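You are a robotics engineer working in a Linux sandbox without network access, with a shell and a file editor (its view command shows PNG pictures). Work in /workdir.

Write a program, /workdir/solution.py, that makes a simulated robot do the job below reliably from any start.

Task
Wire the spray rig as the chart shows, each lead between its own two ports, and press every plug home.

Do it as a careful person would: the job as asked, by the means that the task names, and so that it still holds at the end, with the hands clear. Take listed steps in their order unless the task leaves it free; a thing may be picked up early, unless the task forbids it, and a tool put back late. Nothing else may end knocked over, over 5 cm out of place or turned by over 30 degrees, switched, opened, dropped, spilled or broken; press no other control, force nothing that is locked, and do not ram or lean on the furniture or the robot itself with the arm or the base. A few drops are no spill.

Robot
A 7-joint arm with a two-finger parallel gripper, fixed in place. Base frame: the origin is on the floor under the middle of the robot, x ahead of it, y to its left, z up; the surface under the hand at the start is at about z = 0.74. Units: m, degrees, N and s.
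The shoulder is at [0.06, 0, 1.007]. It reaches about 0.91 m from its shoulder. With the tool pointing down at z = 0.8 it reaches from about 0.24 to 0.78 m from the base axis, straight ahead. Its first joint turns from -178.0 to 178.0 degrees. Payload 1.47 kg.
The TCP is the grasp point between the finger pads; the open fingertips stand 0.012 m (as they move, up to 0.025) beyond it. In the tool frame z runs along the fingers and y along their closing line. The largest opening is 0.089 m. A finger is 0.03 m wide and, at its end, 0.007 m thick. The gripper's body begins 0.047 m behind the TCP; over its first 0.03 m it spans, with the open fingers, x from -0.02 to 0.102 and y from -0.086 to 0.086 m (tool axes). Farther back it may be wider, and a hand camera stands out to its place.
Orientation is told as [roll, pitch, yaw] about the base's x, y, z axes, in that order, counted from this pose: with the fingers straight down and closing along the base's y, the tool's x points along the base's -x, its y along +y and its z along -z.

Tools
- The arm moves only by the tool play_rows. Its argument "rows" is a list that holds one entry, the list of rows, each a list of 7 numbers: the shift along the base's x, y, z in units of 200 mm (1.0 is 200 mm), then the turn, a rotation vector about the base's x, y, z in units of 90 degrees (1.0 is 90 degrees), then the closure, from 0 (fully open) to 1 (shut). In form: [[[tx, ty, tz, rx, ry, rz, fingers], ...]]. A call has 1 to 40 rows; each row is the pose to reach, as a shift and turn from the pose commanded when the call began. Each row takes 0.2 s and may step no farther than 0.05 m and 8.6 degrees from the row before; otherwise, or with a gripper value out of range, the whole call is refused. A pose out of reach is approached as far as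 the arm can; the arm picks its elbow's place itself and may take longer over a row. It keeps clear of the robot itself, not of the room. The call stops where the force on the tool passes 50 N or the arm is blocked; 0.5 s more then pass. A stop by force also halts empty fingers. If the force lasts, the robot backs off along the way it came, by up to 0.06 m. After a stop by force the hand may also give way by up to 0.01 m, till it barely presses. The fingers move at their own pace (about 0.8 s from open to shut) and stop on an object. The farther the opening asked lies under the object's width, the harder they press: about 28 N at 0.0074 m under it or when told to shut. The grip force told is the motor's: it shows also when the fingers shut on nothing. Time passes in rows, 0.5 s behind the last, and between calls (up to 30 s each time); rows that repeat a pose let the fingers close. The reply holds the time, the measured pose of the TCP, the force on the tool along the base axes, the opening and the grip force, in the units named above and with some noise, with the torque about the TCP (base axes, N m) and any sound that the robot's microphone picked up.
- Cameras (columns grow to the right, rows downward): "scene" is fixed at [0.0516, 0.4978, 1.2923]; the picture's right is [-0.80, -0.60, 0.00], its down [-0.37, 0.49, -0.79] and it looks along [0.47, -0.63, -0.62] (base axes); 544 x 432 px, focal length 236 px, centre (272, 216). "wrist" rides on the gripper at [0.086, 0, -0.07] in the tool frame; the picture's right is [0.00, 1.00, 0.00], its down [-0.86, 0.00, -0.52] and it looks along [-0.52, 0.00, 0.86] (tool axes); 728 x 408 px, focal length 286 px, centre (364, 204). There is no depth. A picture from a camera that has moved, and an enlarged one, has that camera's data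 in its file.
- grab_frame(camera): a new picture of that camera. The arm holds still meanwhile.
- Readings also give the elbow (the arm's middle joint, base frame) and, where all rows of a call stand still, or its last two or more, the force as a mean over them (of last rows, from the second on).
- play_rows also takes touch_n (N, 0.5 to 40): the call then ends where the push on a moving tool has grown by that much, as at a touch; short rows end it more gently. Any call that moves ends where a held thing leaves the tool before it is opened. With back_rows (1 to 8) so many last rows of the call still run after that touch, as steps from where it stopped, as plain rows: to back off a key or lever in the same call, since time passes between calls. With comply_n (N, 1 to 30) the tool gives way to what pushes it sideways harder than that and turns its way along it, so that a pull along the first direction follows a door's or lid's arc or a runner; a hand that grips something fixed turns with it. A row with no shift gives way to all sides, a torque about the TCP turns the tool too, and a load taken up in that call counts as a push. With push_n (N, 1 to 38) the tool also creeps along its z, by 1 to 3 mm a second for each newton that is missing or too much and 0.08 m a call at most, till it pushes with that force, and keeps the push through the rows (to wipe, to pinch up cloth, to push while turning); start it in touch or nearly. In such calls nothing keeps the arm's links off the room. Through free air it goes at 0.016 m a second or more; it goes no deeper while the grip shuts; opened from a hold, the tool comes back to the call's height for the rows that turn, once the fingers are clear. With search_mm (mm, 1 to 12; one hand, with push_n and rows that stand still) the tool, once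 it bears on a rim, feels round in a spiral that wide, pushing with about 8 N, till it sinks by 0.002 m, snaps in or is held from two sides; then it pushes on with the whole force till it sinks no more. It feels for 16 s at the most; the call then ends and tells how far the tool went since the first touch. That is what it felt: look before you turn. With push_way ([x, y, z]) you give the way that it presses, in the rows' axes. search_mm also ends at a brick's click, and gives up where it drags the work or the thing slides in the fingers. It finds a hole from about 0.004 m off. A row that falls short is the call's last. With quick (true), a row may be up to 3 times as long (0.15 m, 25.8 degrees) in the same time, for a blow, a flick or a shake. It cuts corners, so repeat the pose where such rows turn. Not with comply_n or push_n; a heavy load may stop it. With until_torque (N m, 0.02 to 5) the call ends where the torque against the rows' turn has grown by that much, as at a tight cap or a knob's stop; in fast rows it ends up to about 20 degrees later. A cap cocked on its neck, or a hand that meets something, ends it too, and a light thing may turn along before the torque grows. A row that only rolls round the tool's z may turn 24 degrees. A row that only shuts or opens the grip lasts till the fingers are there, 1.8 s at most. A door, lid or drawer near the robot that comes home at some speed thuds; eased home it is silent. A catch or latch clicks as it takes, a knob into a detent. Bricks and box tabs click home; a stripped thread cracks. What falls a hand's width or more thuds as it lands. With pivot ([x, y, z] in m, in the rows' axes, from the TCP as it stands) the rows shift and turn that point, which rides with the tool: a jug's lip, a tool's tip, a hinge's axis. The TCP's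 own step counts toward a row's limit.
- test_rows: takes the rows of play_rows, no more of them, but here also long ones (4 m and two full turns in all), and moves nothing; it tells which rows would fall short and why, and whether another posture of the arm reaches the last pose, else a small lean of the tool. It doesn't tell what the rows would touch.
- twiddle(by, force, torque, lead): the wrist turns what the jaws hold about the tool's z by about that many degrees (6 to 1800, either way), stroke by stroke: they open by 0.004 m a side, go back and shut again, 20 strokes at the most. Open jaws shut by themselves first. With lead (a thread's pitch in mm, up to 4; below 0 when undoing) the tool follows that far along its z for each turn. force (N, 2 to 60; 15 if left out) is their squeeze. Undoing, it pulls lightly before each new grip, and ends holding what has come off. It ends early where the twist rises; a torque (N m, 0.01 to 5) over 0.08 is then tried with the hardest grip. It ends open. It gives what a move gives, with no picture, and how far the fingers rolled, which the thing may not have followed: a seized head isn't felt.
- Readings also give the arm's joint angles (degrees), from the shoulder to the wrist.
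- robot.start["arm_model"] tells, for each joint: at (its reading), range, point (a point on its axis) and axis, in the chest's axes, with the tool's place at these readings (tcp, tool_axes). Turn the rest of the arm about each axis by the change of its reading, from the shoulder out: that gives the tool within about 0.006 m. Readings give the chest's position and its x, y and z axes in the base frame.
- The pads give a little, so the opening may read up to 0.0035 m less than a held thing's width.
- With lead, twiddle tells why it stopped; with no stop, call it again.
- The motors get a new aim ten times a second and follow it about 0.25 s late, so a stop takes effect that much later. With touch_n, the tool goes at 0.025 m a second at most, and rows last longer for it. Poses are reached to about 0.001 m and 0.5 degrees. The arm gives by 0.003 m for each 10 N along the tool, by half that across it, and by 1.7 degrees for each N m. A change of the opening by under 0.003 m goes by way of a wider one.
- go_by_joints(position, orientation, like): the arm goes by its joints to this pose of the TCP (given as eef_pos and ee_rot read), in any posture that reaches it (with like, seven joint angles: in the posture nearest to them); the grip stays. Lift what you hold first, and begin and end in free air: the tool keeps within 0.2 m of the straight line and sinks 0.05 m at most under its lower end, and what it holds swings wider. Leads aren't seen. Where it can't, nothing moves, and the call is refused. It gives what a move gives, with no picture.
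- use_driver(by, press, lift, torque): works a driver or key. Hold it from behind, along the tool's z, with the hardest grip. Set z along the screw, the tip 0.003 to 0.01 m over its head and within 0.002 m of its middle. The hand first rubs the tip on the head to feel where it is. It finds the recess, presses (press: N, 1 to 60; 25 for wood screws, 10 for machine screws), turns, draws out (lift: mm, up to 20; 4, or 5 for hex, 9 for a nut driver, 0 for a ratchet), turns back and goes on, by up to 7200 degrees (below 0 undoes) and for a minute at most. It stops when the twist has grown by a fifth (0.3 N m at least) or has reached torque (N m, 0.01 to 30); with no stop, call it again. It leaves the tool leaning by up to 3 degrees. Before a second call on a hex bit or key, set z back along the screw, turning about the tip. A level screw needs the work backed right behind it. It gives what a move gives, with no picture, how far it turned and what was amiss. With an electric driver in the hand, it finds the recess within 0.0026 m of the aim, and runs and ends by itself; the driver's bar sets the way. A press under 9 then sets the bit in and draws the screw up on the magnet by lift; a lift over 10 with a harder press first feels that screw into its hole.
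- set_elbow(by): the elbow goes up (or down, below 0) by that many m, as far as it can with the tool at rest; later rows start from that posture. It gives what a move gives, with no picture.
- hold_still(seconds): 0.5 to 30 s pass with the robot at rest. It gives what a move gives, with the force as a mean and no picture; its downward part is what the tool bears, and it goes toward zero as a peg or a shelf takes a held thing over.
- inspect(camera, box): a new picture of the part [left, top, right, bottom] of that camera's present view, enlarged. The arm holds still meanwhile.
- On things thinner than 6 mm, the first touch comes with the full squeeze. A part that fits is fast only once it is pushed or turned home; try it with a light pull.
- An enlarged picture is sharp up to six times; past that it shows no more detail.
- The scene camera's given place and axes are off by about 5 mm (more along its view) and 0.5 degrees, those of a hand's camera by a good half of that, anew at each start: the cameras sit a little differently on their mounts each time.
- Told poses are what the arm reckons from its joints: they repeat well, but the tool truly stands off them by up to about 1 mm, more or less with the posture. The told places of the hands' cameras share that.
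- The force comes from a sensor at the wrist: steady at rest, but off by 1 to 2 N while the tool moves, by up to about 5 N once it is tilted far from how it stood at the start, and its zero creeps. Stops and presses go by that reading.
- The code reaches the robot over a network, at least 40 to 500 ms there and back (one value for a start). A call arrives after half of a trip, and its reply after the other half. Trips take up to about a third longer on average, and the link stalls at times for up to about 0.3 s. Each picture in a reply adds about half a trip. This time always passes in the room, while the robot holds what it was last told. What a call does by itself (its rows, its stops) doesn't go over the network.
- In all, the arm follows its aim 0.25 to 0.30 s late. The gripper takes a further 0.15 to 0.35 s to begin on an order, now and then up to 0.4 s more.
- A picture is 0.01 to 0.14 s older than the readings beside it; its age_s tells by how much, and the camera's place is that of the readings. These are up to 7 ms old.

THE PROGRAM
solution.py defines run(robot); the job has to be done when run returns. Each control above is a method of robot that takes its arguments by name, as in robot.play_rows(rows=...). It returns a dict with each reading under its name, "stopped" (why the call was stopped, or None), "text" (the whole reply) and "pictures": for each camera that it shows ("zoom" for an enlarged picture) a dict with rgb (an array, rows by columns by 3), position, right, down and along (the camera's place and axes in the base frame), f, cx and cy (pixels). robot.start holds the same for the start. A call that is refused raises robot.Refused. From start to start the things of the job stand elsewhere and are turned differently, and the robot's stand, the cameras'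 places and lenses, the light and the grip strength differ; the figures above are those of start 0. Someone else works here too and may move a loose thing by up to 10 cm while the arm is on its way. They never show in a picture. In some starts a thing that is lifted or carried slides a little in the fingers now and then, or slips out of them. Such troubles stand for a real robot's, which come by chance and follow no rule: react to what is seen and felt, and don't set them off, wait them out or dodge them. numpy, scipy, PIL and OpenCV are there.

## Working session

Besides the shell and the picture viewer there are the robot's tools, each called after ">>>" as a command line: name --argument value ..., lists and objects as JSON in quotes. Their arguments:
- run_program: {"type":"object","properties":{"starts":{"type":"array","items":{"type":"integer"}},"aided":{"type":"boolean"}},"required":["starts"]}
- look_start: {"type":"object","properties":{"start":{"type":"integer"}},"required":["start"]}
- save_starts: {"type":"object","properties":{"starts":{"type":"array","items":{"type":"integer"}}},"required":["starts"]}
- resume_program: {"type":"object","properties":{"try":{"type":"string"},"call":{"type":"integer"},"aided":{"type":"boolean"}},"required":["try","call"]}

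Start 0 reads:
time: 0.0
eef_pos: [0.4288, -0.0156, 1.0658]
ee_rot: [0.0, -0.1, 0.0]
wrist_force: [0.0, 0.0, 0.0]
moment: [0.0, 0.0, 0.0]
gripper_width: 0.0887
finger_force: 0.1
joint angles: [75.7, -46.9, -52.5, 119.2, -35.4, 93.0, -148.1]
elbow: [0.0529, -0.196, 1.231]
chest position: [-0.0, 0.0001, 1.0069]
chest axes: [[1.0, -0.0002, 0.0], [0.0002, 1.0, 0.0], [0.0, 0.0, 1.0]]
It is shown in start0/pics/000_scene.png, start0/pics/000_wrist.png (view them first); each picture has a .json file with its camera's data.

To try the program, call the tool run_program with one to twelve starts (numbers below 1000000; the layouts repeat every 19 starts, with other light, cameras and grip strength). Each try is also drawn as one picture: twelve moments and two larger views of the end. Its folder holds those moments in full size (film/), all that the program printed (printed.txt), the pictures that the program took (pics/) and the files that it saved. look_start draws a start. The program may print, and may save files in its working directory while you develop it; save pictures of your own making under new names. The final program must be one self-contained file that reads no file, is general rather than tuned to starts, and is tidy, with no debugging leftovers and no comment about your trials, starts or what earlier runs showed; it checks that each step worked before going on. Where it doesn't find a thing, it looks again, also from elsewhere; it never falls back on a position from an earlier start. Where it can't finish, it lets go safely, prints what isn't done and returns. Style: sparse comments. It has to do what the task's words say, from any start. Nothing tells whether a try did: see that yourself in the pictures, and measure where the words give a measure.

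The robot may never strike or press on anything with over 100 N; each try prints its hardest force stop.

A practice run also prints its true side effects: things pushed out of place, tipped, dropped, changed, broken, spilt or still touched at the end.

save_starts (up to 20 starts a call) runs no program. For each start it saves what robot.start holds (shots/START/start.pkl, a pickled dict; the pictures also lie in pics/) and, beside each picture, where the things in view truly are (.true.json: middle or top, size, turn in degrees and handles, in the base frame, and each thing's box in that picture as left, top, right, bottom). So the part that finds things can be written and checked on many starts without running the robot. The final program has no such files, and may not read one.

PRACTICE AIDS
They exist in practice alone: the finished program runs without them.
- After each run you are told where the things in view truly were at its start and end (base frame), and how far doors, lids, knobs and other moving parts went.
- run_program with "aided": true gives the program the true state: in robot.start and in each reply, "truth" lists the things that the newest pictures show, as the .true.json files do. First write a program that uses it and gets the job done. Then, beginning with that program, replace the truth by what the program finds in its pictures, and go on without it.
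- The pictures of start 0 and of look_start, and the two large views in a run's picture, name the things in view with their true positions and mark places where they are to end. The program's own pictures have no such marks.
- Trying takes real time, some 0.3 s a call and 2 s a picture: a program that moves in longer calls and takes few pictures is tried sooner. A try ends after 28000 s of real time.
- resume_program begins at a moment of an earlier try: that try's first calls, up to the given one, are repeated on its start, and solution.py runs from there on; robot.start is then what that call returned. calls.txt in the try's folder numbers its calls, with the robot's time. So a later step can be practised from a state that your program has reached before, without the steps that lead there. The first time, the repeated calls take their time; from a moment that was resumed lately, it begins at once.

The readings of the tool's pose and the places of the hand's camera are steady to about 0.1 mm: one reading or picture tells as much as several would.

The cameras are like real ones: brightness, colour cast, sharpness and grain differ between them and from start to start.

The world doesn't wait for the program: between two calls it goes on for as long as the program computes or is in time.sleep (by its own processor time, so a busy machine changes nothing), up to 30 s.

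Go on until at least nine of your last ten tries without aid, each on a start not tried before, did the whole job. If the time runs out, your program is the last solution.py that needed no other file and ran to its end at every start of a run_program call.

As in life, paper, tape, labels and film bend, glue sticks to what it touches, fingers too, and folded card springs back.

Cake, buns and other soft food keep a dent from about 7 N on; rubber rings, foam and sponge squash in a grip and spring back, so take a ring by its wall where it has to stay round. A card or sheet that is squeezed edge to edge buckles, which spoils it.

```bash
cd /workdir; ls -laR . | head -50; cat start0/pics/*.json; nproc; free -g; python3 -V; pip list 2>/dev/null
```

```text
.:
total 16
drwxr-xr-x  4 agent agent 4096 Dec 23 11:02 .
drwxr-xr-x 22 root  root  4096 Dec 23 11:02 ..
drwxr-xr-x  2 agent agent 4096 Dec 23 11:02 pics
drwxr-xr-x  3 agent agent 4096 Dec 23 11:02 start0

./pics:
total 8
drwxr-xr-x 2 agent agent 4096 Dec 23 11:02 .
drwxr-xr-x 4 agent agent 4096 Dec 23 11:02 ..

./start0:
total 12
drwxr-xr-x 3 agent agent 4096 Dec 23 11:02 .
drwxr-xr-x 4 agent agent 4096 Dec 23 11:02 ..
drwxr-xr-x 2 agent agent 4096 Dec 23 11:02 pics

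./start0/pics:
total 748
drwxr-xr-x 2 agent agent   4096 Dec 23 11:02 .
drwxr-xr-x 3 agent agent   4096 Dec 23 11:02 ..
-rw-r--r-- 1 agent agent    199 Jan  1  1970 000_scene.json
-rw-r--r-- 1 agent agent 344583 Jan  1  1970 000_scene.png
-rw-r--r-- 1 agent agent    194 Jan  1  1970 000_wrist.json
-rw-r--r-- 1 agent agent 398165 Jan  1  1970 000_wrist.png
{"position": [0.0516, 0.4978, 1.2923], "right": [-0.7984, -0.6021, 0.0], "down": [-0.3724, 0.4938, -0.7858], "along": [0.4731, -0.6274, -0.6185], "f": 236.0, "cx": 272.0, "cy": 216.0, "age_s": 0.072}{"position": [0.3433, -0.014, 1.136], "right": [0.0001, 1.0, -0.0011], "down": [0.8556, 0.0005, 0.5176], "along": [0.5176, -0.001, -0.8556], "f": 286.3, "cx": 364.0, "cy": 204.0, "age_s": 0.027}2
               total        used        free      shared  buff/cache   available
Mem:               3           0           3           0           0           3
Swap:              0           0           0
Python 3.13.15
```

View /workdir/start0/pics/000_scene.png

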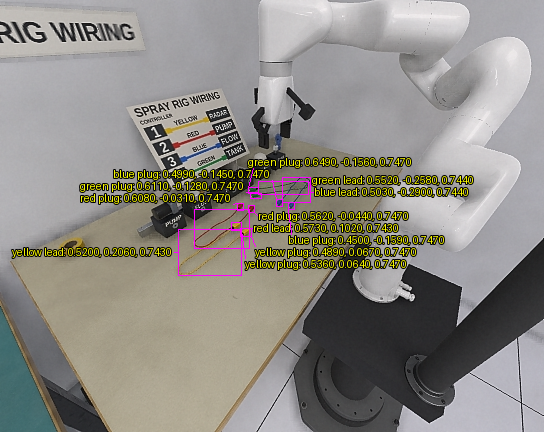

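View /workdir/start0/pics/000_wrist.png

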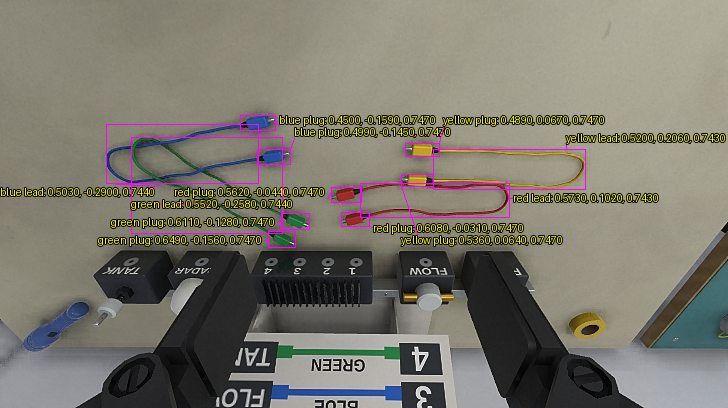

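>>> save_starts --starts '[0,1,2,3,4,5,6,7,8,9,10,11,12,13,14,15,16,17,18,19]'

```text
shots/0: start.pkl, pics/000_scene.true.json, pics/000_wrist.true.json
shots/1: start.pkl, pics/000_scene.true.json, pics/000_wrist.true.json
shots/2: start.pkl, pics/000_scene.true.json, pics/000_wrist.true.json
shots/3: start.pkl, pics/000_scene.true.json, pics/000_wrist.true.json
shots/4: start.pkl, pics/000_scene.true.json, pics/000_wrist.true.json
shots/5: start.pkl, pics/000_scene.true.json, pics/000_wrist.true.json
shots/6: start.pkl, pics/000_scene.true.json, pics/000_wrist.true.json
shots/7: start.pkl, pics/000_scene.true.json, pics/000_wrist.true.json
shots/8: start.pkl, pics/000_scene.true.json, pics/000_wrist.true.json
shots/9: start.pkl, pics/000_scene.true.json, pics/000_wrist.true.json
shots/10: start.pkl, pics/000_scene.true.json, pics/000_wrist.true.json
shots/11: start.pkl, pics/000_scene.true.json, pics/000_wrist.true.json
shots/12: start.pkl, pics/000_scene.true.json, pics/000_wrist.true.json
shots/13: start.pkl, pics/000_scene.true.json, pics/000_wrist.true.json
shots/14: start.pkl, pics/000_scene.true.json, pics/000_wrist.true.json
shots/15: start.pkl, pics/000_scene.true.json, pics/000_wrist.true.json
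shots/16: start.pkl, pics/000_scene.true.json, pics/000_wrist.true.json
shots/17: start.pkl, pics/000_scene.true.json, pics/000_wrist.true.json
shots/18: start.pkl, pics/000_scene.true.json, pics/000_wrist.true.json
shots/19: start.pkl, pics/000_scene.true.json, pics/000_wrist.true.json
```

>>> look_start --start 1

```text
time: 0.0
eef_pos: [0.467, 0.2124, 1.0506]
ee_rot: [0.0, 0.0, 0.0]
wrist_force: [0.0, 0.0, 0.0]
moment: [0.0, 0.0, 0.0]
gripper_width: 0.0889
finger_force: 0.1
joint angles: [27.4, -4.0, 0.2, 107.7, 0.0, 76.4, -152.4]
elbow: [0.088, 0.0151, 1.3029]
chest position: [0.0, 0.0, 1.0073]
chest axes: [[1.0, -0.0002, 0.0], [0.0002, 1.0, 0.0], [0.0, 0.0, 1.0]]
pictures: runs/002_start1/pics/000_scene.png, runs/002_start1/pics/000_wrist.png
```

```bash
cd /workdir; ls shots/0 shots/0/pics; cat shots/0/pics/000_wrist.true.json; echo; cat shots/0/pics/000_scene.true.json; python3 -c "
import pickle
d=pickle.load(open('shots/0/start.pkl','rb'))
for k,v in d.items():
    if k!='pictures': print(k,':',v)
print({c:{k:(v if k!='rgb' else v.shape) for k,v in p.items()} for c,p in d['pictures'].items()})
"; python3 -c "
import numpy, scipy, cv2, PIL; print(numpy.__version__, scipy.__version__, cv2.__version__, PIL.__version__)"; python3 -c "import torch"; python3 -c "import sklearn"; python3 -c "import matplotlib"; python3 -c "import mujoco"; fc-list | head; which gcc
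```

```text
shots/0:
pics
start.pkl

shots/0/pics:
000_scene.json
000_scene.png
000_scene.true.json
000_wrist.json
000_wrist.png
000_wrist.true.json
{"time_s": 0.0, "things": [{"name": "red lead", "centre": [0.573, 0.102, 0.743], "corners": [[0.602, -0.01, 0.747], [0.589, 0.208, 0.742], [0.556, 0.205, 0.742], [0.556, -0.023, 0.747]], "top_z": 0.747, "box": [360, 183, 509, 217]}, {"name": "red plug", "centre": [0.562, -0.044, 0.747], "size": [0.015, 0.015, 0.048], "yaw": 95.0, "tilt": 90, "foot_top_z": [0.74, 0.755], "box": [331, 187, 361, 202]}, {"name": "red plug", "centre": [0.608, -0.031, 0.747], "size": [0.015, 0.015, 0.048], "yaw": 105.0, "tilt": 90, "foot_top_z": [0.74, 0.755], "box": [341, 212, 369, 226]}, {"name": "blue lead", "centre": [0.503, -0.29, 0.744], "corners": [[0.541, -0.382, 0.742], [0.503, -0.167, 0.747], [0.454, -0.18, 0.747], [0.501, -0.39, 0.742]], "top_z": 0.747, "box": [106, 124, 258, 183]}, {"name": "blue plug", "centre": [0.45, -0.159, 0.747], "size": [0.015, 0.015, 0.048], "yaw": -69.0, "tilt": 90, "foot_top_z": [0.74, 0.755], "box": [240, 115, 275, 130]}, {"name": "blue plug", "centre": [0.499, -0.145, 0.747], "size": [0.015, 0.015, 0.048], "yaw": -81.0, "tilt": 90, "foot_top_z": [0.74, 0.755], "box": [257, 149, 290, 164]}, {"name": "yellow lead", "centre": [0.52, 0.206, 0.743], "corners": [[0.543, 0.303, 0.742], [0.507, 0.307, 0.742], [0.49, 0.089, 0.747], [0.538, 0.086, 0.747]], "top_z": 0.747, "box": [433, 149, 585, 189]}, {"name": "yellow plug", "centre": [0.489, 0.067, 0.747], "size": [0.015, 0.015, 0.048], "yaw": -29.0, "tilt": 90, "foot_top_z": [0.74, 0.755], "box": [405, 143, 439, 156]}, {"name": "yellow plug", "centre": [0.536, 0.064, 0.747], "size": [0.015, 0.015, 0.048], "yaw": 16.0, "tilt": 90, "foot_top_z": [0.74, 0.755], "box":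 [401, 174, 433, 186]}, {"name": "green lead", "centre": [0.552, -0.258, 0.744], "corners": [[0.637, -0.174, 0.747], [0.601, -0.147, 0.748], [0.475, -0.328, 0.745], [0.506, -0.347, 0.749]], "top_z": 0.749, "box": [131, 137, 282, 233]}, {"name": "green plug", "centre": [0.611, -0.128, 0.747], "size": [0.015, 0.015, 0.048], "yaw": -16.0, "tilt": 90, "foot_top_z": [0.74, 0.755], "box": [281, 213, 309, 229]}, {"name": "green plug", "centre": [0.649, -0.156, 0.747], "size": [0.015, 0.015, 0.048], "yaw": -21.0, "tilt": 90, "foot_top_z": [0.74, 0.755], "box": [268, 231, 295, 247]}]}
{"time_s": 0.0, "things": [{"name": "red lead", "centre": [0.573, 0.102, 0.743], "corners": [[0.602, -0.01, 0.747], [0.589, 0.208, 0.742], [0.556, 0.205, 0.742], [0.556, -0.023, 0.747]], "top_z": 0.747, "box": [194, 209, 249, 248]}, {"name": "red plug", "centre": [0.562, -0.044, 0.747], "size": [0.015, 0.015, 0.048], "yaw": 95.0, "tilt": 90, "foot_top_z": [0.74, 0.755], "box": [248, 205, 254, 212]}, {"name": "red plug", "centre": [0.608, -0.031, 0.747], "size": [0.015, 0.015, 0.048], "yaw": 105.0, "tilt": 90, "foot_top_z": [0.74, 0.755], "box": [237, 203, 243, 210]}, {"name": "blue lead", "centre": [0.503, -0.29, 0.744], "corners": [[0.541, -0.382, 0.742], [0.503, -0.167, 0.747], [0.454, -0.18, 0.747], [0.501, -0.39, 0.742]], "top_z": 0.747, "box": [282, 177, 310, 202]}, {"name": "blue plug", "centre": [0.45, -0.159, 0.747], "size": [0.015, 0.015, 0.048], "yaw": -69.0, "tilt": 90, "foot_top_z": [0.74, 0.755], "box": [288, 202, 294, 209]}, {"name": "blue plug", "centre": [0.499, -0.145, 0.747], "size": [0.015, 0.015, 0.048], "yaw": -81.0, "tilt": 90, "foot_top_z": [0.74, 0.755], "box": [276, 199, 282, 206]}, {"name": "yellow lead", "centre": [0.52, 0.206, 0.743], "corners": [[0.543, 0.303, 0.742], [0.507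, 0.307, 0.742], [0.49, 0.089, 0.747], [0.538, 0.086, 0.747]], "top_z": 0.747, "box": [178, 229, 241, 275]}, {"name": "yellow plug", "centre": [0.489, 0.067, 0.747], "size": [0.015, 0.015, 0.048], "yaw": -29.0, "tilt": 90, "foot_top_z": [0.74, 0.755], "box": [240, 228, 251, 236]}, {"name": "yellow plug", "centre": [0.536, 0.064, 0.747], "size": [0.015, 0.015, 0.048], "yaw": 16.0, "tilt": 90, "foot_top_z": [0.74, 0.755], "box": [231, 222, 241, 230]}, {"name": "green lead", "centre": [0.552, -0.258, 0.744], "corners": [[0.637, -0.174, 0.747], [0.601, -0.147, 0.748], [0.475, -0.328, 0.745], [0.506, -0.347, 0.749]], "top_z": 0.749, "box": [258, 181, 308, 194]}, {"name": "green plug", "centre": [0.611, -0.128, 0.747], "size": [0.015, 0.015, 0.048], "yaw": -16.0, "tilt": 90, "foot_top_z": [0.74, 0.755], "box": [250, 193, 261, 198]}, {"name": "green plug", "centre": [0.649, -0.156, 0.747], "size": [0.015, 0.015, 0.048], "yaw": -21.0, "tilt": 90, "foot_top_z": [0.74, 0.755], "box": [248, 187, 258, 192]}]}stopped : None
text : time: 0.0
eef_pos: [0.4288, -0.0156, 1.0658]
ee_rot: [0.0, -0.1, 0.0]
wrist_force: [0.0, 0.0, 0.0]
moment: [0.0, 0.0, 0.0]
gripper_width: 0.0887
finger_force: 0.1
joint angles: [75.7, -46.9, -52.5, 119.2, -35.4, 93.0, -148.1]
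elbow: [0.0529, -0.196, 1.231]
chest position: [-0.0, 0.0001, 1.0069]
chest axes: [[1.0, -0.0002, 0.0], [0.0002, 1.0, 0.0], [0.0, 0.0, 1.0]]
time : 0.0
eef_pos : [0.4288, -0.0156, 1.0658]
ee_rot : [0.0, -0.1, 0.0]
wrist_force : [0.0, 0.0, 0.0]
moment : [0.0, 0.0, 0.0]
gripper_width : 0.0887
finger_force : 0.1
joint angles : [75.7, -46.9, -52.5, 119.2, -35.4, 93.0, -148.1]
elbow : [0.0529, -0.196, 1.231]
chest position : [-0.0, 0.0001, 1.0069]
chest axes : [[1.0, -0.0002, 0.0], [0.0002, 1.0, 0.0], [0.0, 0.0, 1.0]]
arm_model : {'at': [75.73, -46.86, -52.46, 119.23, -35.42, 93.05, -148.13], 'range': [[-175.0, 175.0], [-116.0, 118.0], [-175.0, 175.0], [-3.0, 181.0], [-175.0, 175.0], [-95.0, 178.0], [-175.0, 175.0]], 'point': [[0.06, 0.0, 0.0], [0.06, 0.0, 0.0], [0.0073, -0.2072, 0.2004], [0.0531, -0.1963, 0.2237], [0.3643, -0.0556, 0.3053], [0.3643, -0.0556, 0.3053], [0.4289, -0.0154, 0.2084]], 'axis': [[0.0, 0.0, 1.0], [-0.9692, 0.2464, 0.0], [-0.1798, -0.7072, 0.6838], [-0.457, 0.6756, 0.5785], [0.848, 0.5273, 0.0541], [-0.528, 0.8492, -0.0002], [0.0009, 0.0003, -1.0]], 'slides': [False, False, False, False, False, False, False], 'tcp': [0.4291, -0.0154, 0.0586], 'tool_axes': [[-1.0, 0.0, -0.0009], [0.0, 1.0, 0.0003], [0.0009, 0.0003, -1.0]]}
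{'scene': {'position': array([0.0516, 0.4978, 1.2923]), 'right': array([-0.7984, -0.6021,  0.    ]), 'down': array([-0.3724,  0.4938, -0.7858]), 'along': array([ 0.4731, -0.6274, -0.6185]), 'f': 236.0, 'cx': 272.0, 'cy': 216.0, 'age_s': 0.072, 'rgb': (432, 544, 3)}, 'wrist': {'position': array([ 0.3433, -0.014 ,  1.136 ]), 'right': array([ 1.0e-04,  1.0e+00, -1.1e-03]), 'down': array([8.556e-01, 5.000e-04, 5.176e-01]), 'along': array([ 0.5176, -0.001 , -0.8556]), 'f': 286.3, 'cx': 364.0, 'cy': 204.0, 'age_s': 0.027, 'rgb': (408, 728, 3)}}
2.3.5 1.16.1 4.12.0 12.3.0Traceback (most recent call last):
  File "<string>", line 1, in <module>
    import torch
ModuleNotFoundError: No module named 'torch'
Traceback (most recent call last):
  File "<string>", line 1, in <module>
    import sklearn
ModuleNotFoundError: No module named 'sklearn'
Traceback (most recent call last):
  File "<string>", line 1, in <module>
    import matplotlib
ModuleNotFoundError: No module named 'matplotlib'
bash: fc-list: command not found
which: no gcc in (/usr/local/sbin:/usr/local/bin:/usr/sbin:/usr/bin:/sbin:/bin)
```

View /workdir/runs/002_start1/pics/000_scene.png

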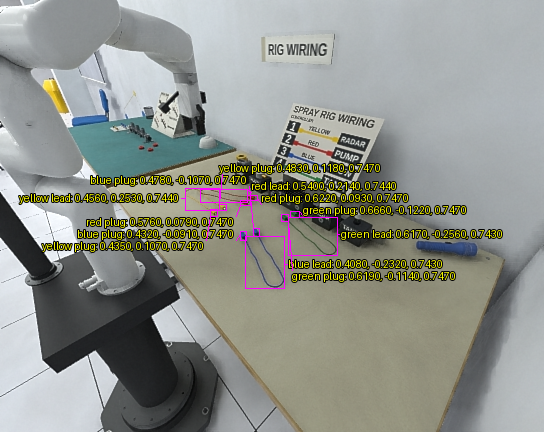

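View /workdir/runs/002_start1/pics/000_wrist.png

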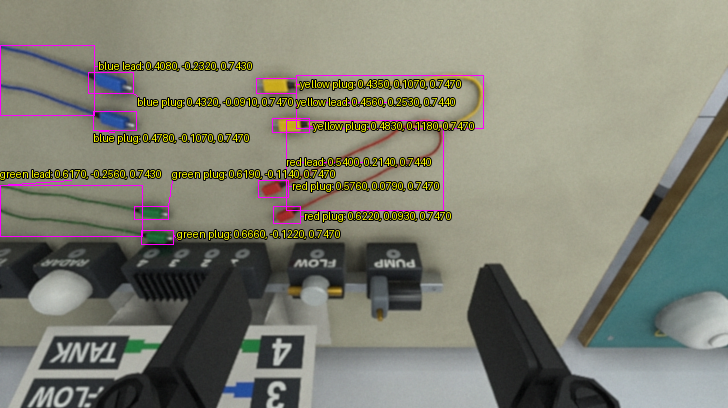

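```bash
cd /workdir; mkdir -p dev; cat > dev/mont.py <<'E'
import pickle, numpy as np, cv2, sys
for cam in ['wrist','scene']:
  for g in range(0,20,6):
    ims=[]
    for s in range(g,min(g+6,20)):
        d=pickle.load(open(f'shots/{s}/start.pkl','rb'))
        im=np.ascontiguousarray(d['pictures'][cam]['rgb'][:,:,::-1])
        cv2.putText(im,str(s),(5,25),0,0.9,(255,0,255),2)
        ims.append(im)
        if cam=='wrist': print(s,d['eef_pos'],d['ee_rot'],d['chest position'],d['joint angles'],d['pictures'][cam]['f'],d['pictures']['scene']['position'],d['pictures']['scene']['f'], im.shape)
    while len(ims)<6: ims.append(ims[0]*0)
    cv2.imwrite(f'dev/m_{cam}_{g}.png',np.vstack([np.hstack(ims[i:i+2]) for i in (0,2,4)]))
E
python3 dev/mont.py
```

```text
0 [0.4288, -0.0156, 1.0658] [0.0, -0.1, 0.0] [-0.0, 0.0001, 1.0069] [75.7, -46.9, -52.5, 119.2, -35.4, 93.0, -148.1] 286.3 [0.0516 0.4978 1.2923] 236.0 (408, 728, 3)
1 [0.467, 0.2124, 1.0506] [0.0, 0.0, 0.0] [0.0, 0.0, 1.0073] [27.4, -4.0, 0.2, 107.7, 0.0, 76.4, -152.4] 286.3 [ 0.0519 -0.6478  1.2925] 241.9 (408, 728, 3)
2 [0.4398, -0.2817, 1.1131] [0.0, 0.0, 0.0] [-0.0001, 0.0001, 1.007] [-36.6, -0.3, 0.0, 93.3, 0.0, 87.0, 143.5] 286.3 [0.2198 0.6473 1.4523] 205.9 (408, 728, 3)
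3 [0.2293, -0.2965, 1.0751] [0.0, 0.0, 0.0] [0.0, 0.0001, 1.0069] [-57.3, -26.6, -2.3, 124.6, -1.0, 82.1, 120.8] 286.3 [0.2207 0.4976 1.452 ] 242.1 (408, 728, 3)
4 [0.461, 0.0412, 1.0174] [0.0, 0.0, 0.0] [0.0, -0.0001, 1.0069] [49.2, -18.8, -38.1, 123.4, -12.0, 72.0, -163.6] 286.3 [ 0.0525 -0.6491  1.2922] 218.1 (408, 728, 3)
5 [0.4302, -0.208, 1.0919] [0.0, 0.0, 0.0] [-0.0, -0.0, 1.007] [-39.2, -10.5, 8.8, 107.6, 1.6, 82.8, 149.2] 286.3 [0.2193 0.647  1.4527] 227.6 (408, 728, 3)
6 [0.4425, -0.1358, 1.0405] [0.0, -0.1, -0.1] [-0.0001, -0.0001, 1.0068] [-44.8, -15.5, 22.2, 119.6, 6.1, 74.8, 155.1] 286.3 [ 0.2221 -0.6478  1.2927] 264.0 (408, 728, 3)
7 [0.3391, -0.3712, 1.1156] [0.0, 0.0, 0.0] [0.0001, -0.0001, 1.007] [-53.0, -1.9, -0.1, 94.7, 0.0, 87.2, 127.0] 286.3 [0.0514 0.4974 1.4526] 211.9 (408, 728, 3)
8 [0.3835, 0.1093, 1.0681] [0.2, -0.1, -0.1] [0.0001, 0.0001, 1.0069] [74.9, -38.7, -40.0, 124.6, -23.7, 87.0, -137.0] 286.3 [ 0.0517 -0.648   1.4521] 245.8 (408, 728, 3)
9 [0.4113, -0.1651, 1.1126] [0.0, 0.0, 0.1] [-0.0001, -0.0001, 1.007] [-36.3, -17.0, 9.1, 110.2, 2.7, 86.6, 152.2] 286.3 [ 0.4    -0.4977  1.2917] 182.3 (408, 728, 3)
10 [0.4027, 0.167, 1.0458] [-0.1, 0.1, 0.0] [0.0001, -0.0, 1.0069] [72.1, -25.1, -37.9, 122.6, -15.4, 78.3, -139.7] 286.3 [0.0523 0.6473 1.294 ] 203.9 (408, 728, 3)
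11 [0.3974, 0.0228, 1.1171] [0.1, -0.1, -0.1] [-0.0001, 0.0, 1.0069] [78.3, -47.2, -44.3, 114.9, -31.5, 100.8, -141.8] 286.3 [0.0511 0.6472 1.2928] 218.3 (408, 728, 3)
12 [0.4323, 0.3134, 1.0502] [0.0, 0.0, 0.0] [-0.0, -0.0001, 1.0069] [38.0, 1.4, 2.1, 101.7, -0.1, 76.9, -139.9] 286.3 [ 0.0521 -0.6481  1.4524] 216.3 (408, 728, 3)
13 [0.2755, -0.2733, 1.0336] [0.0, 0.0, 0.1] [0.0, -0.0001, 1.0071] [-51.5, -25.5, -0.2, 130.5, -0.1, 75.1, 128.2] 286.3 [0.0506 0.6468 1.2933] 224.2 (408, 728, 3)
14 [0.4261, 0.0915, 1.0592] [0.1, 0.0, -0.1] [-0.0001, 0.0001, 1.0069] [87.0, -40.6, -52.5, 119.6, -31.1, 88.2, -136.5] 286.3 [0.2198 0.6469 1.2926] 267.9 (408, 728, 3)
15 [0.3772, 0.1055, 1.0774] [0.0, 0.0, 0.0] [0.0001, 0.0001, 1.0069] [68.8, -37.2, -35.7, 124.2, -20.6, 87.6, -140.0] 286.3 [ 0.2213 -0.6474  1.2925] 265.7 (408, 728, 3)
16 [0.456, -0.2775, 1.011] [0.0, 0.0, 0.0] [0.0001, -0.0002, 1.0067] [-32.0, 1.2, -3.0, 108.2, 0.1, 70.5, 144.9] 286.3 [ 0.0505 -0.6473  1.2922] 224.3 (408, 728, 3)
17 [0.4721, 0.2494, 1.014] [0.0, 0.0, 0.0] [-0.0, 0.0001, 1.007] [27.6, 0.8, 3.6, 108.2, -0.1, 71.0, -148.7] 286.3 [ 0.0522 -0.4989  1.4519] 224.0 (408, 728, 3)
18 [0.442, -0.1166, 1.0394] [0.0, 0.0, 0.0] [0.0001, -0.0, 1.0069] [-34.1, -16.1, 15.0, 121.0, 4.3, 74.5, 159.2] 286.3 [ 0.4008 -0.6472  1.2925] 247.3 (408, 728, 3)
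19 [0.4718, 0.2515, 1.0903] [0.1, -0.1, -0.1] [0.0001, 0.0001, 1.0071] [28.3, 0.9, 3.1, 95.7, 0.1, 83.3, -148.5] 286.3 [ 0.0523 -0.6479  1.4528] 209.0 (408, 728, 3)
```

View /workdir/dev/m_wrist_0.png

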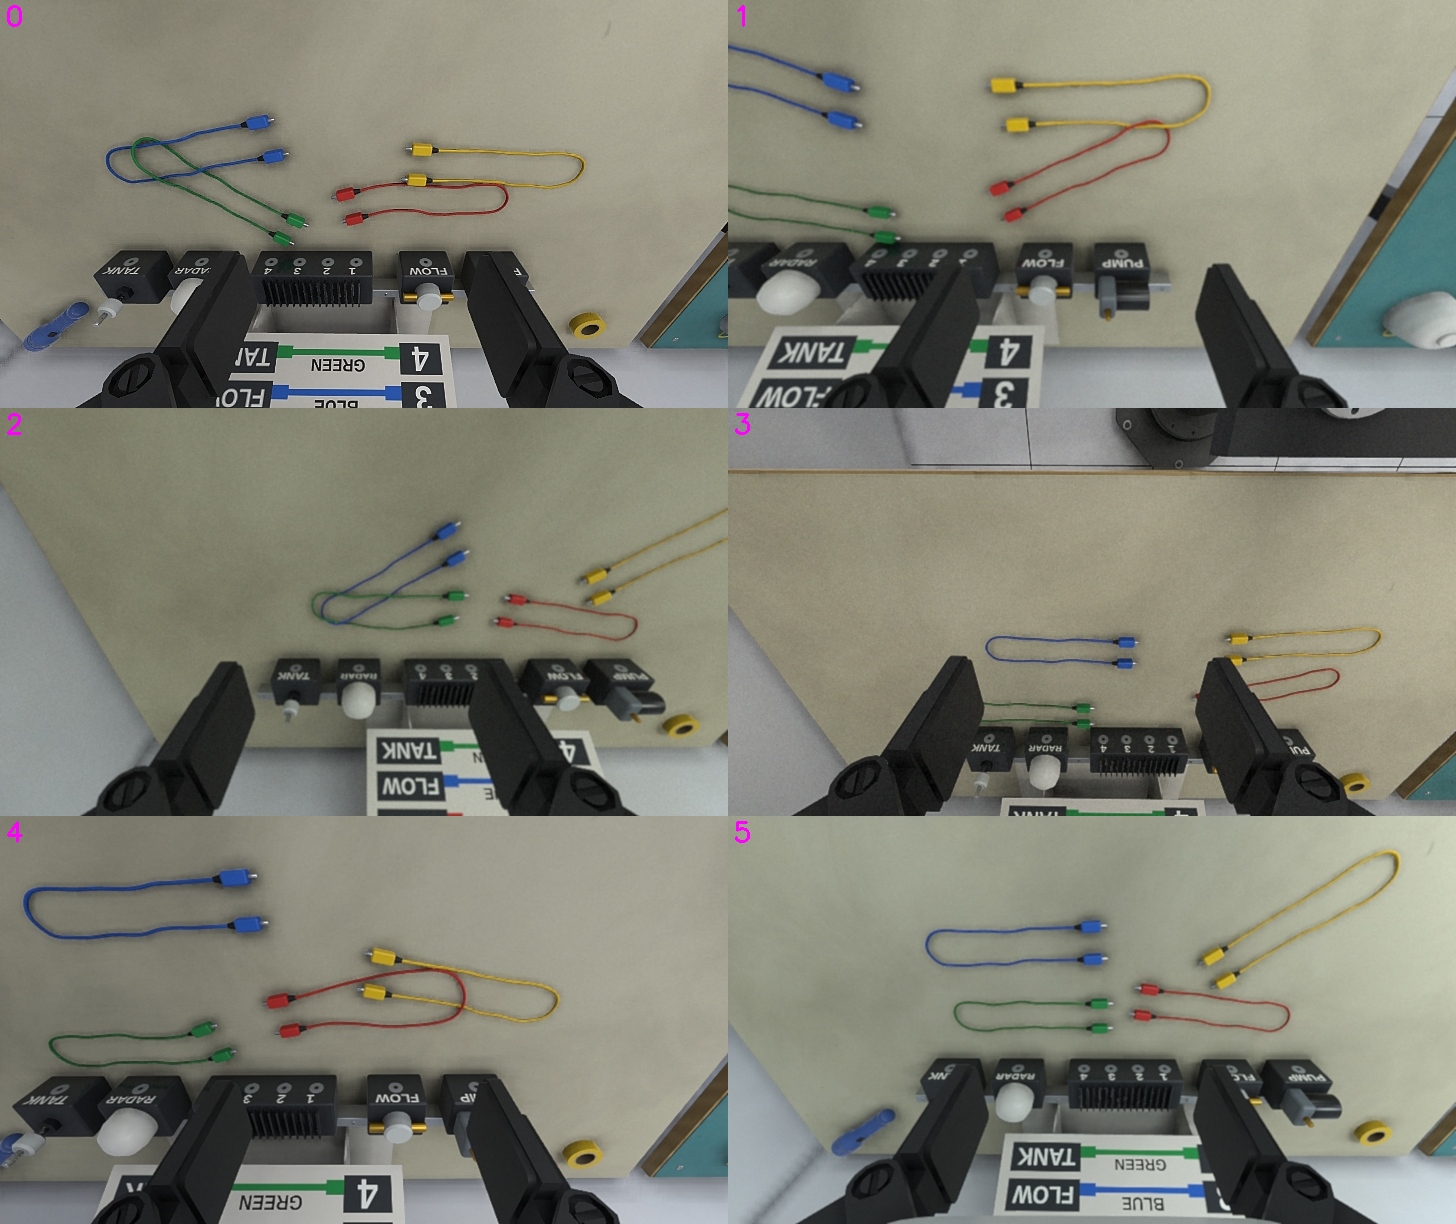

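View /workdir/dev/m_wrist_6.png

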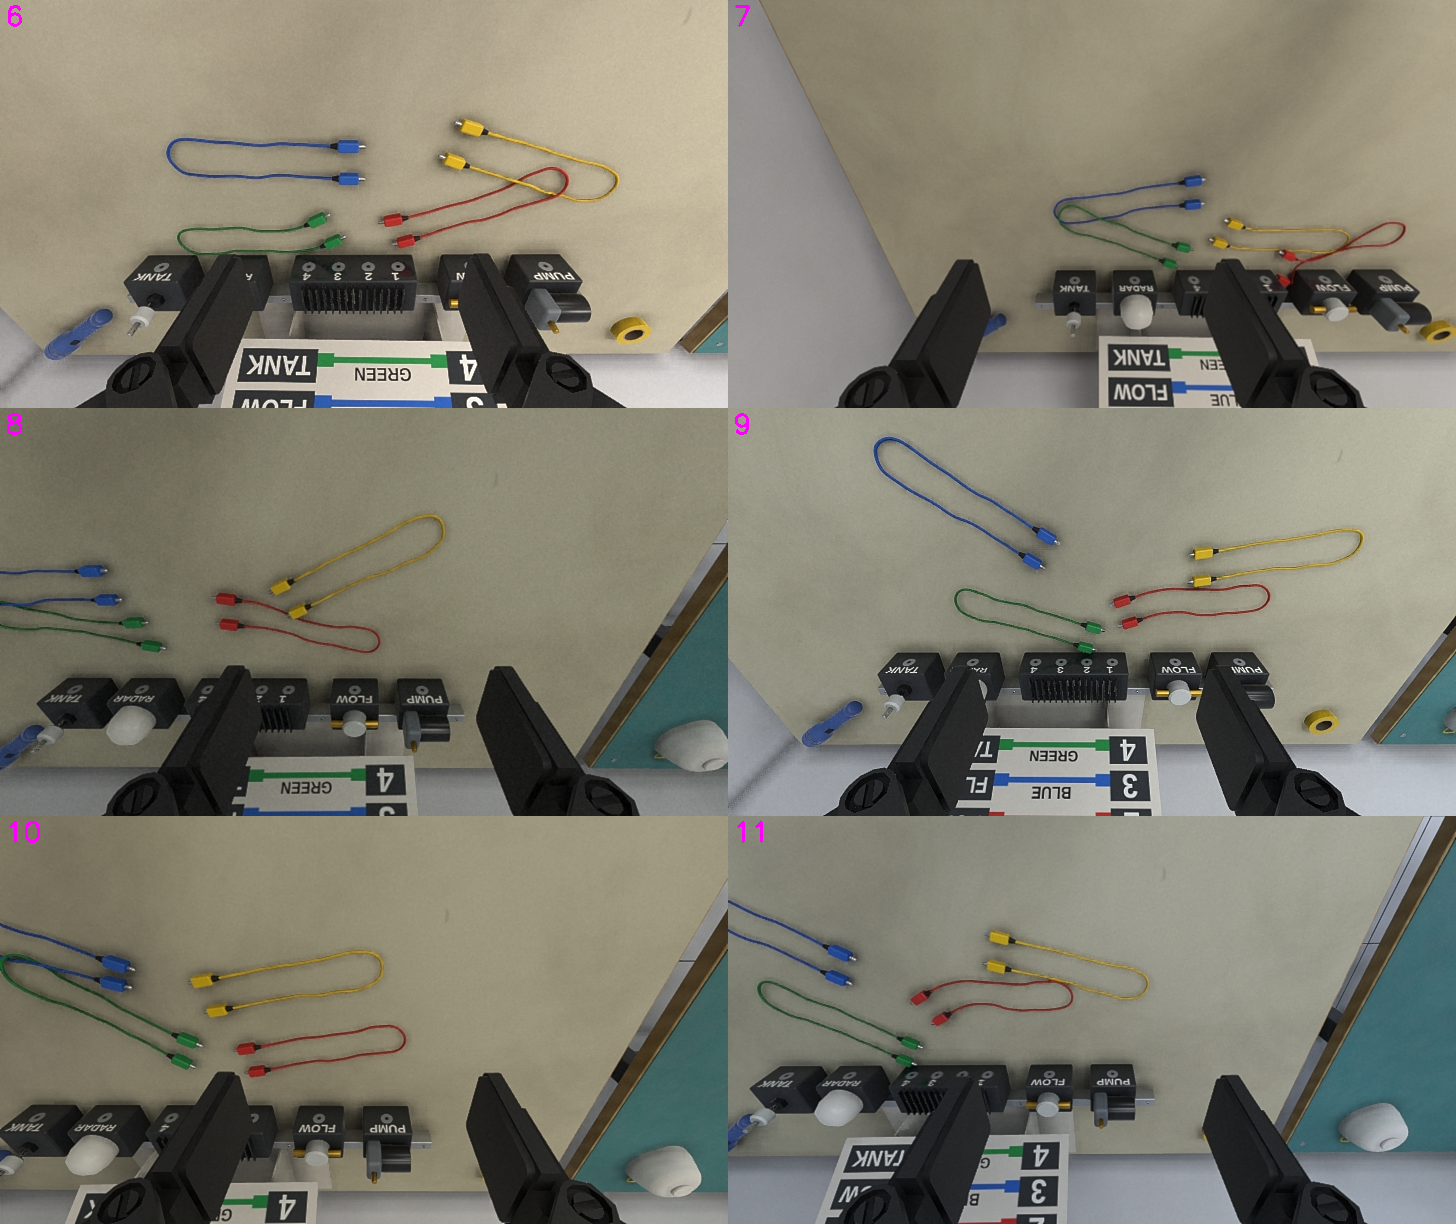

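View /workdir/dev/m_wrist_12.png

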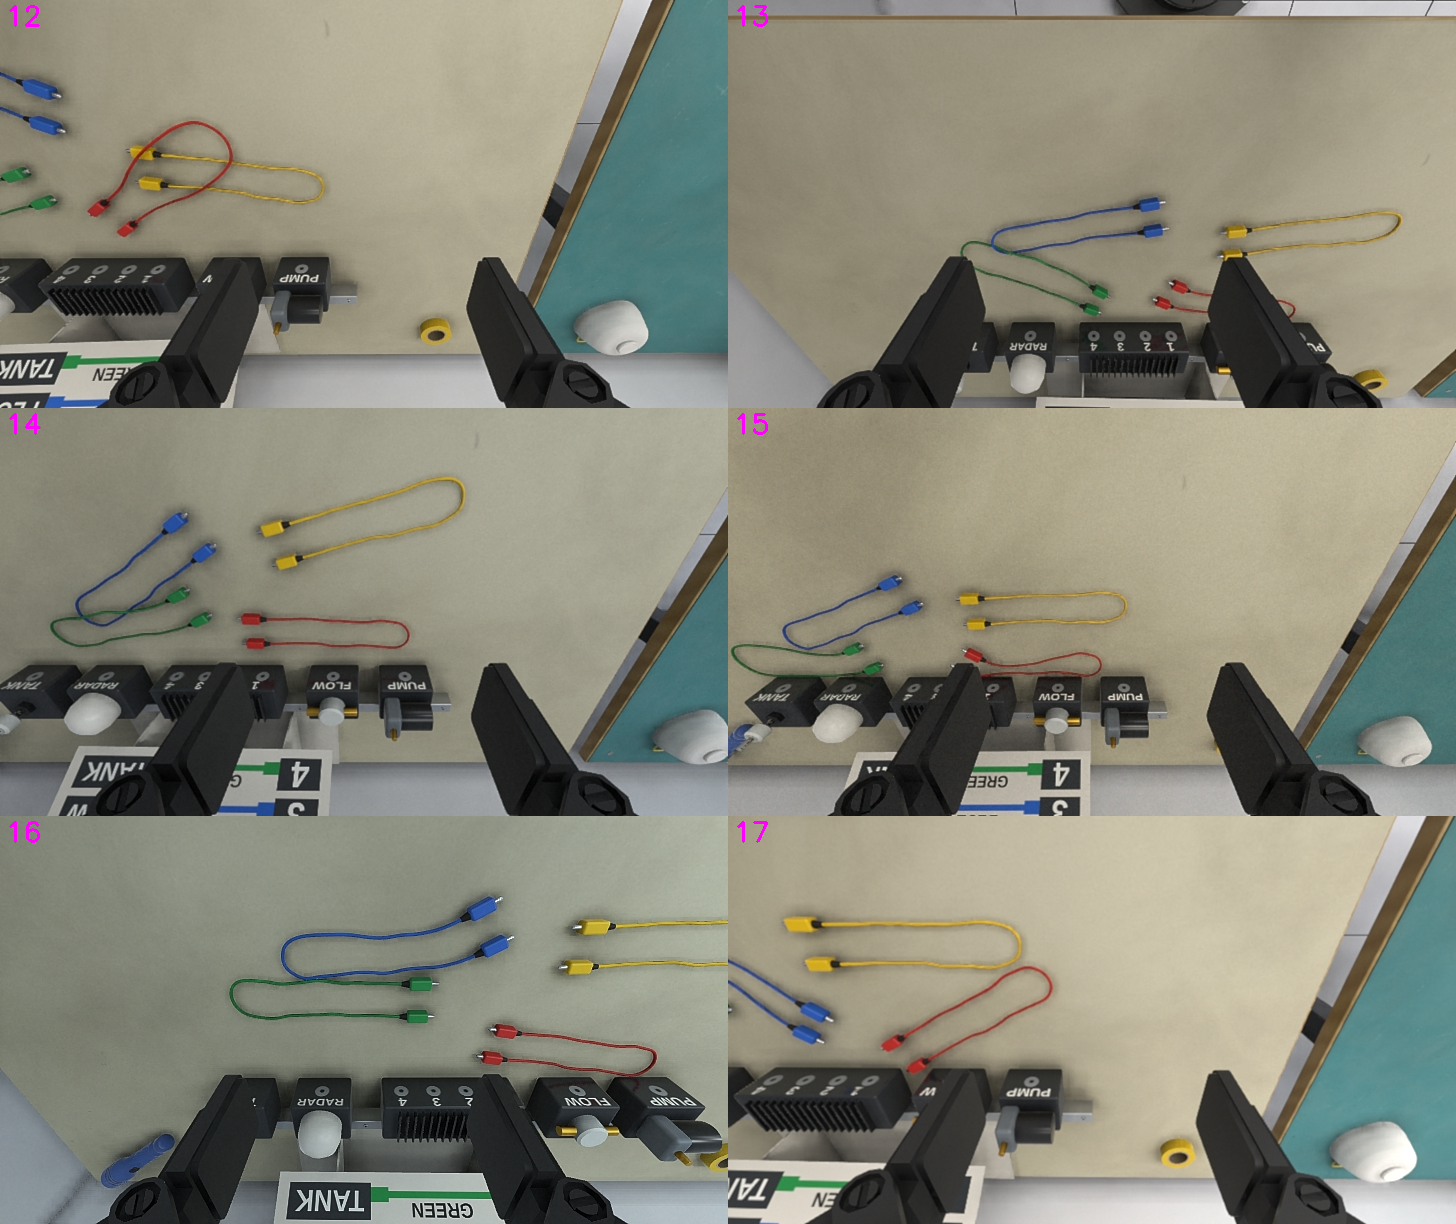

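View /workdir/dev/m_scene_0.png

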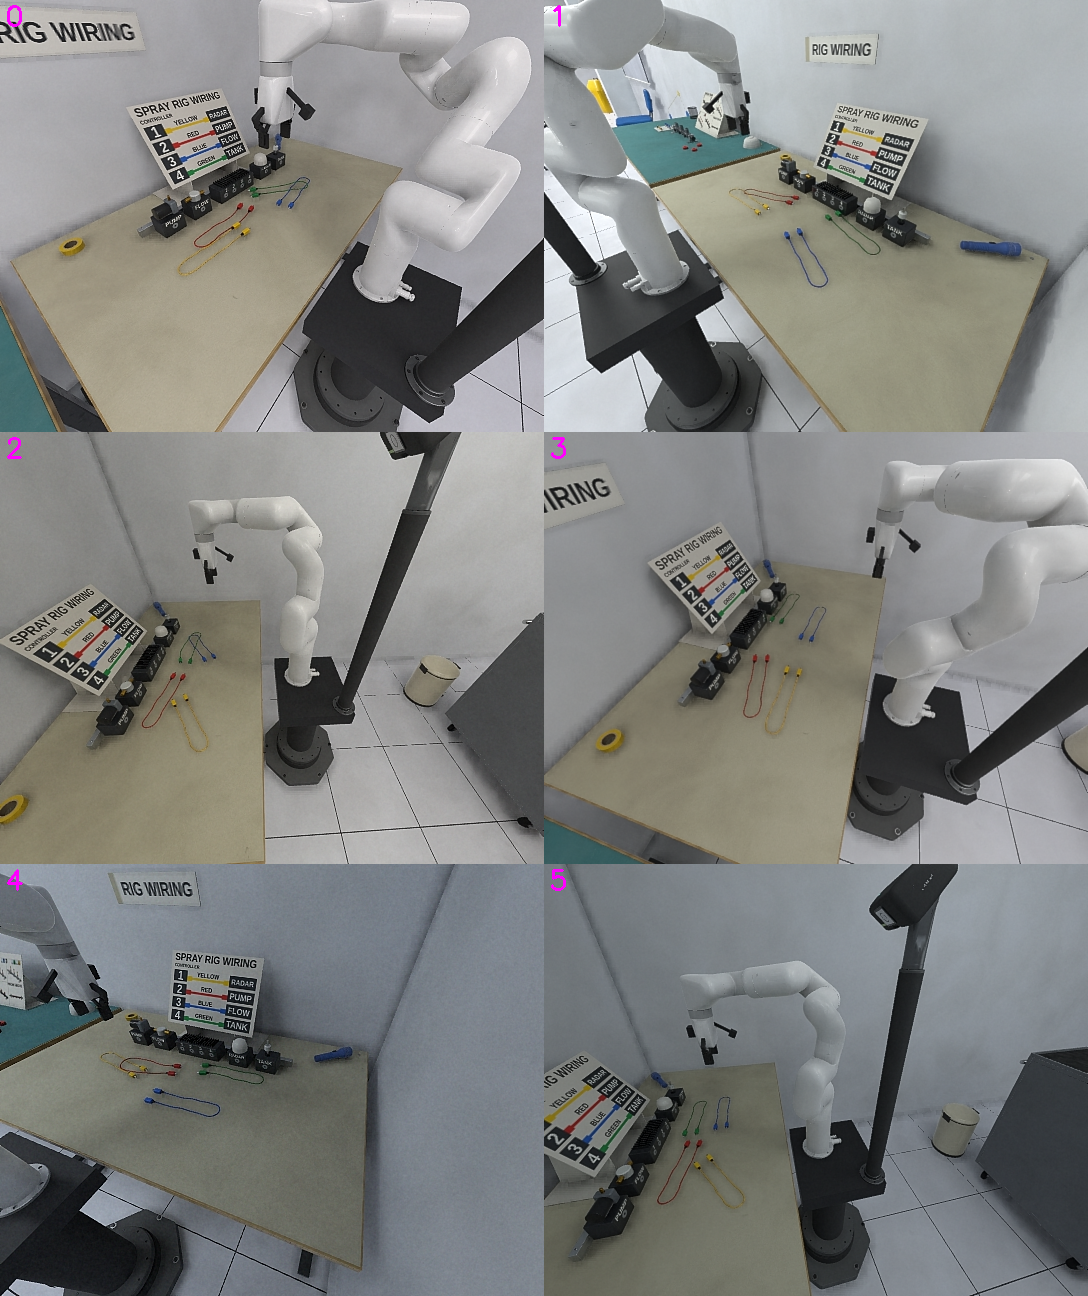

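```bash
cd /workdir; cat > solution.py <<'E'
import numpy as np, pickle
from scipy.spatial.transform import Rotation as Rot

def run(robot):
    st=robot.start
    P=np.array(st['eef_pos']); R=Rot.from_euler('xyz',st['ee_rot'],degrees=True)
    log=[]
    def go(p,e,g=0,**kw):
        nonlocal P,R
        p=np.array(p,float); r=Rot.from_euler('xyz',e,degrees=True)
        d=p-P; rv=(r*R.inv()).as_rotvec(degrees=True)
        n=int(max(np.linalg.norm(d)/0.04,np.linalg.norm(rv)/8))+1
        rows=[list(d*i/n/0.2)+list(rv*i/n/90)+[g] for i in list(range(1,n+1))+[n]]
        rep=robot.play_rows(rows=[rows],**kw)
        P,R=p,r
        print(p,e,rep['text'],list(rep['pictures']),[k for k in rep])
        return rep
    def pic(box=None):
        rep=robot.grab_frame(camera='wrist') if box is None else robot.inspect(camera='wrist',box=box)
        log.append(rep)
        print(rep['text'],{c:{k:(v if k!='rgb' else v.shape) for k,v in p.items()} for c,p in rep['pictures'].items()})
    go([0.5,-0.07,1.05],[0,0,0]); pic()
    go([0.53,-0.07,1.05],[0,25,0]); pic()
    go([0.55,-0.07,0.95],[0,-45,0]); pic(); pic([182,102,546,306])
    go([0.50,-0.07,0.95],[0,-65,0]); pic()
    go([0.60,-0.07,0.83],[0,-20,0]); pic(); pic([182,102,546,306])
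    go([0.62,-0.07,0.79],[0,0,0]); pic(); pic([300,250,428,350])
    go([0.562,-0.044,0.82],[0,0,-75]); pic();pic([182,102,546,306])
    go([0.562,-0.044,0.77],[0,0,-75]); pic()
    pickle.dump(log,open('log.pkl','wb'))
E
```

```text
(no output)
```

>>> run_program --starts '[0]' --aided true

```text
start 0: the program ran to its end; ended at 15 s after 20 calls; force stops 0; side effects: none; picture: runs/003_start0/film.png
truly, at the start (base frame, m): red lead middle [0.573, 0.102, 0.743]; red plug middle [0.562, -0.044, 0.747], turned 95.0 degrees; red plug middle [0.608, -0.031, 0.747], turned 105.0 degrees; blue lead middle [0.503, -0.29, 0.744]; blue plug middle [0.45, -0.159, 0.747], turned -69.0 degrees; blue plug middle [0.499, -0.145, 0.747], turned -81.0 degrees; yellow lead middle [0.52, 0.206, 0.743]; yellow plug middle [0.489, 0.067, 0.747], turned -29.0 degrees; yellow plug middle [0.536, 0.064, 0.747], turned 16.0 degrees; green lead middle [0.552, -0.258, 0.744]; green plug middle [0.611, -0.128, 0.747], turned -16.0 degrees; green plug middle [0.649, -0.156, 0.747], turned -21.0 degrees
truly, at the end (base frame, m): red lead middle [0.573, 0.102, 0.743]; red plug middle [0.562, -0.044, 0.747], turned 95.0 degrees; red plug middle [0.608, -0.031, 0.747], turned 105.0 degrees; blue lead middle [0.503, -0.29, 0.744]; blue plug middle [0.45, -0.159, 0.747], turned -69.0 degrees; blue plug middle [0.499, -0.145, 0.747], turned -81.0 degrees; yellow lead middle [0.52, 0.206, 0.743]; yellow plug middle [0.489, 0.067, 0.747], turned -29.0 degrees; yellow plug middle [0.536, 0.064, 0.747], turned 16.0 degrees; green lead middle [0.552, -0.258, 0.744]; green plug middle [0.611, -0.128, 0.747], turned -16.0 degrees; green plug middle [0.649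, -0.156, 0.747], turned -21.0 degrees; wiring chart middle [0.879, -0.083, 0.918], turned -91.0 degrees
ray([ 0.5344, -0.0678,  0.8606]), 'right': array([ 0.0029,  1.    , -0.0018]), 'down': array([ 0.8558, -0.0016,  0.5173]), 'along': array([ 0.5173, -0.0031, -0.8558]), 'f': 1168.2, 'cx': 364.0, 'cy': -187.7, 'age_s': 0.015, 'rgb': (408, 728, 3)}}
[ 0.562 -0.044  0.82 ] [0, 0, -75] time: 14.0
eef_pos: [0.5621, -0.0439, 0.8197]
ee_rot: [-0.1, 0.2, -75.0]
wrist_force: [0.1, 0.0, -0.1]
moment: [0.0, 0.03, -0.01]
gripper_width: 0.0887
finger_force: 0.0
joint angles: [116.1, -38.3, -115.1, 116.8, -43.7, 54.0, -80.3]
elbow: [0.1902, -0.1579, 1.2229]
joints allow a turn about the tool's z of: [280.0, -110.0]
chest position: [-0.0, 0.0001, 1.0069]
chest axes: [[1.0, 0.0, 0.0], [0.0, 1.0, 0.0], [0.0, 0.0, 1.0]] [] ['stopped', 'text', 'time', 'eef_pos', 'ee_rot', 'wrist_force', 'moment', 'gripper_width', 'finger_force', 'joint angles', 'elbow', "joints allow a turn about the tool's z of", 'chest position', 'chest axes', 'truth', 'pictures']
taken {'wrist': {'position': array([0.5404, 0.0405, 0.8905]), 'right': array([ 0.9659,  0.2592, -0.0017]), 'down': array([ 0.2232, -0.828 ,  0.5143]), 'along': array([ 0.1319, -0.4971, -0.8576]), 'f': 286.3, 'cx': 364.0, 'cy': 204.0, 'age_s': 0.015, 'rgb': (408, 728, 3)}}
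2.00 times; it has an f, cx and cy of its own {'zoom': {'position': array([0.5404, 0.0405, 0.8905]), 'right': array([ 0.9658,  0.2596, -0.0018]), 'down': array([ 0.2234, -0.828 ,  0.5142]), 'along': array([ 0.132 , -0.497 , -0.8576]), 'f': 572.6, 'cx': 364.0, 'cy': 204.0, 'age_s': 0.038, 'rgb': (408, 728, 3)}}
[ 0.562 -0.044  0.77 ] [0, 0, -75] time: 15.4
eef_pos: [0.5625, -0.0439, 0.7696]
ee_rot: [-0.1, 0.3, -74.9]
wrist_force: [-0.2, -0.1, 0.0]
moment: [0.0, -0.03, -0.01]
gripper_width: 0.0887
finger_force: 0.0
joint angles: [121.1, -42.7, -122.2, 117.1, -49.1, 49.0, -77.3]
elbow: [0.2111, -0.165, 1.2031]
joints allow a turn about the tool's z of: [280.0, -110.0]
chest position: [-0.0, 0.0001, 1.0069]
chest axes: [[1.0, 0.0, 0.0], [0.0, 1.0, 0.0], [0.0, 0.0, 1.0]] [] ['stopped', 'text', 'time', 'eef_pos', 'ee_rot', 'wrist_force', 'moment', 'gripper_width', 'finger_force', 'joint angles', 'elbow', "joints allow a turn about the tool's z of", 'chest position', 'chest axes', 'truth', 'pictures']
taken {'wrist': {'position': array([0.5408, 0.0406, 0.8407]), 'right': array([ 0.9657,  0.2596, -0.002 ]), 'down': array([ 0.2236, -0.8279,  0.5143]), 'along': array([ 0.1319, -0.4972, -0.8576]), 'f': 286.3, 'cx': 364.0, 'cy': 204.0, 'age_s': 0.023, 'rgb': (408, 728, 3)}}
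```

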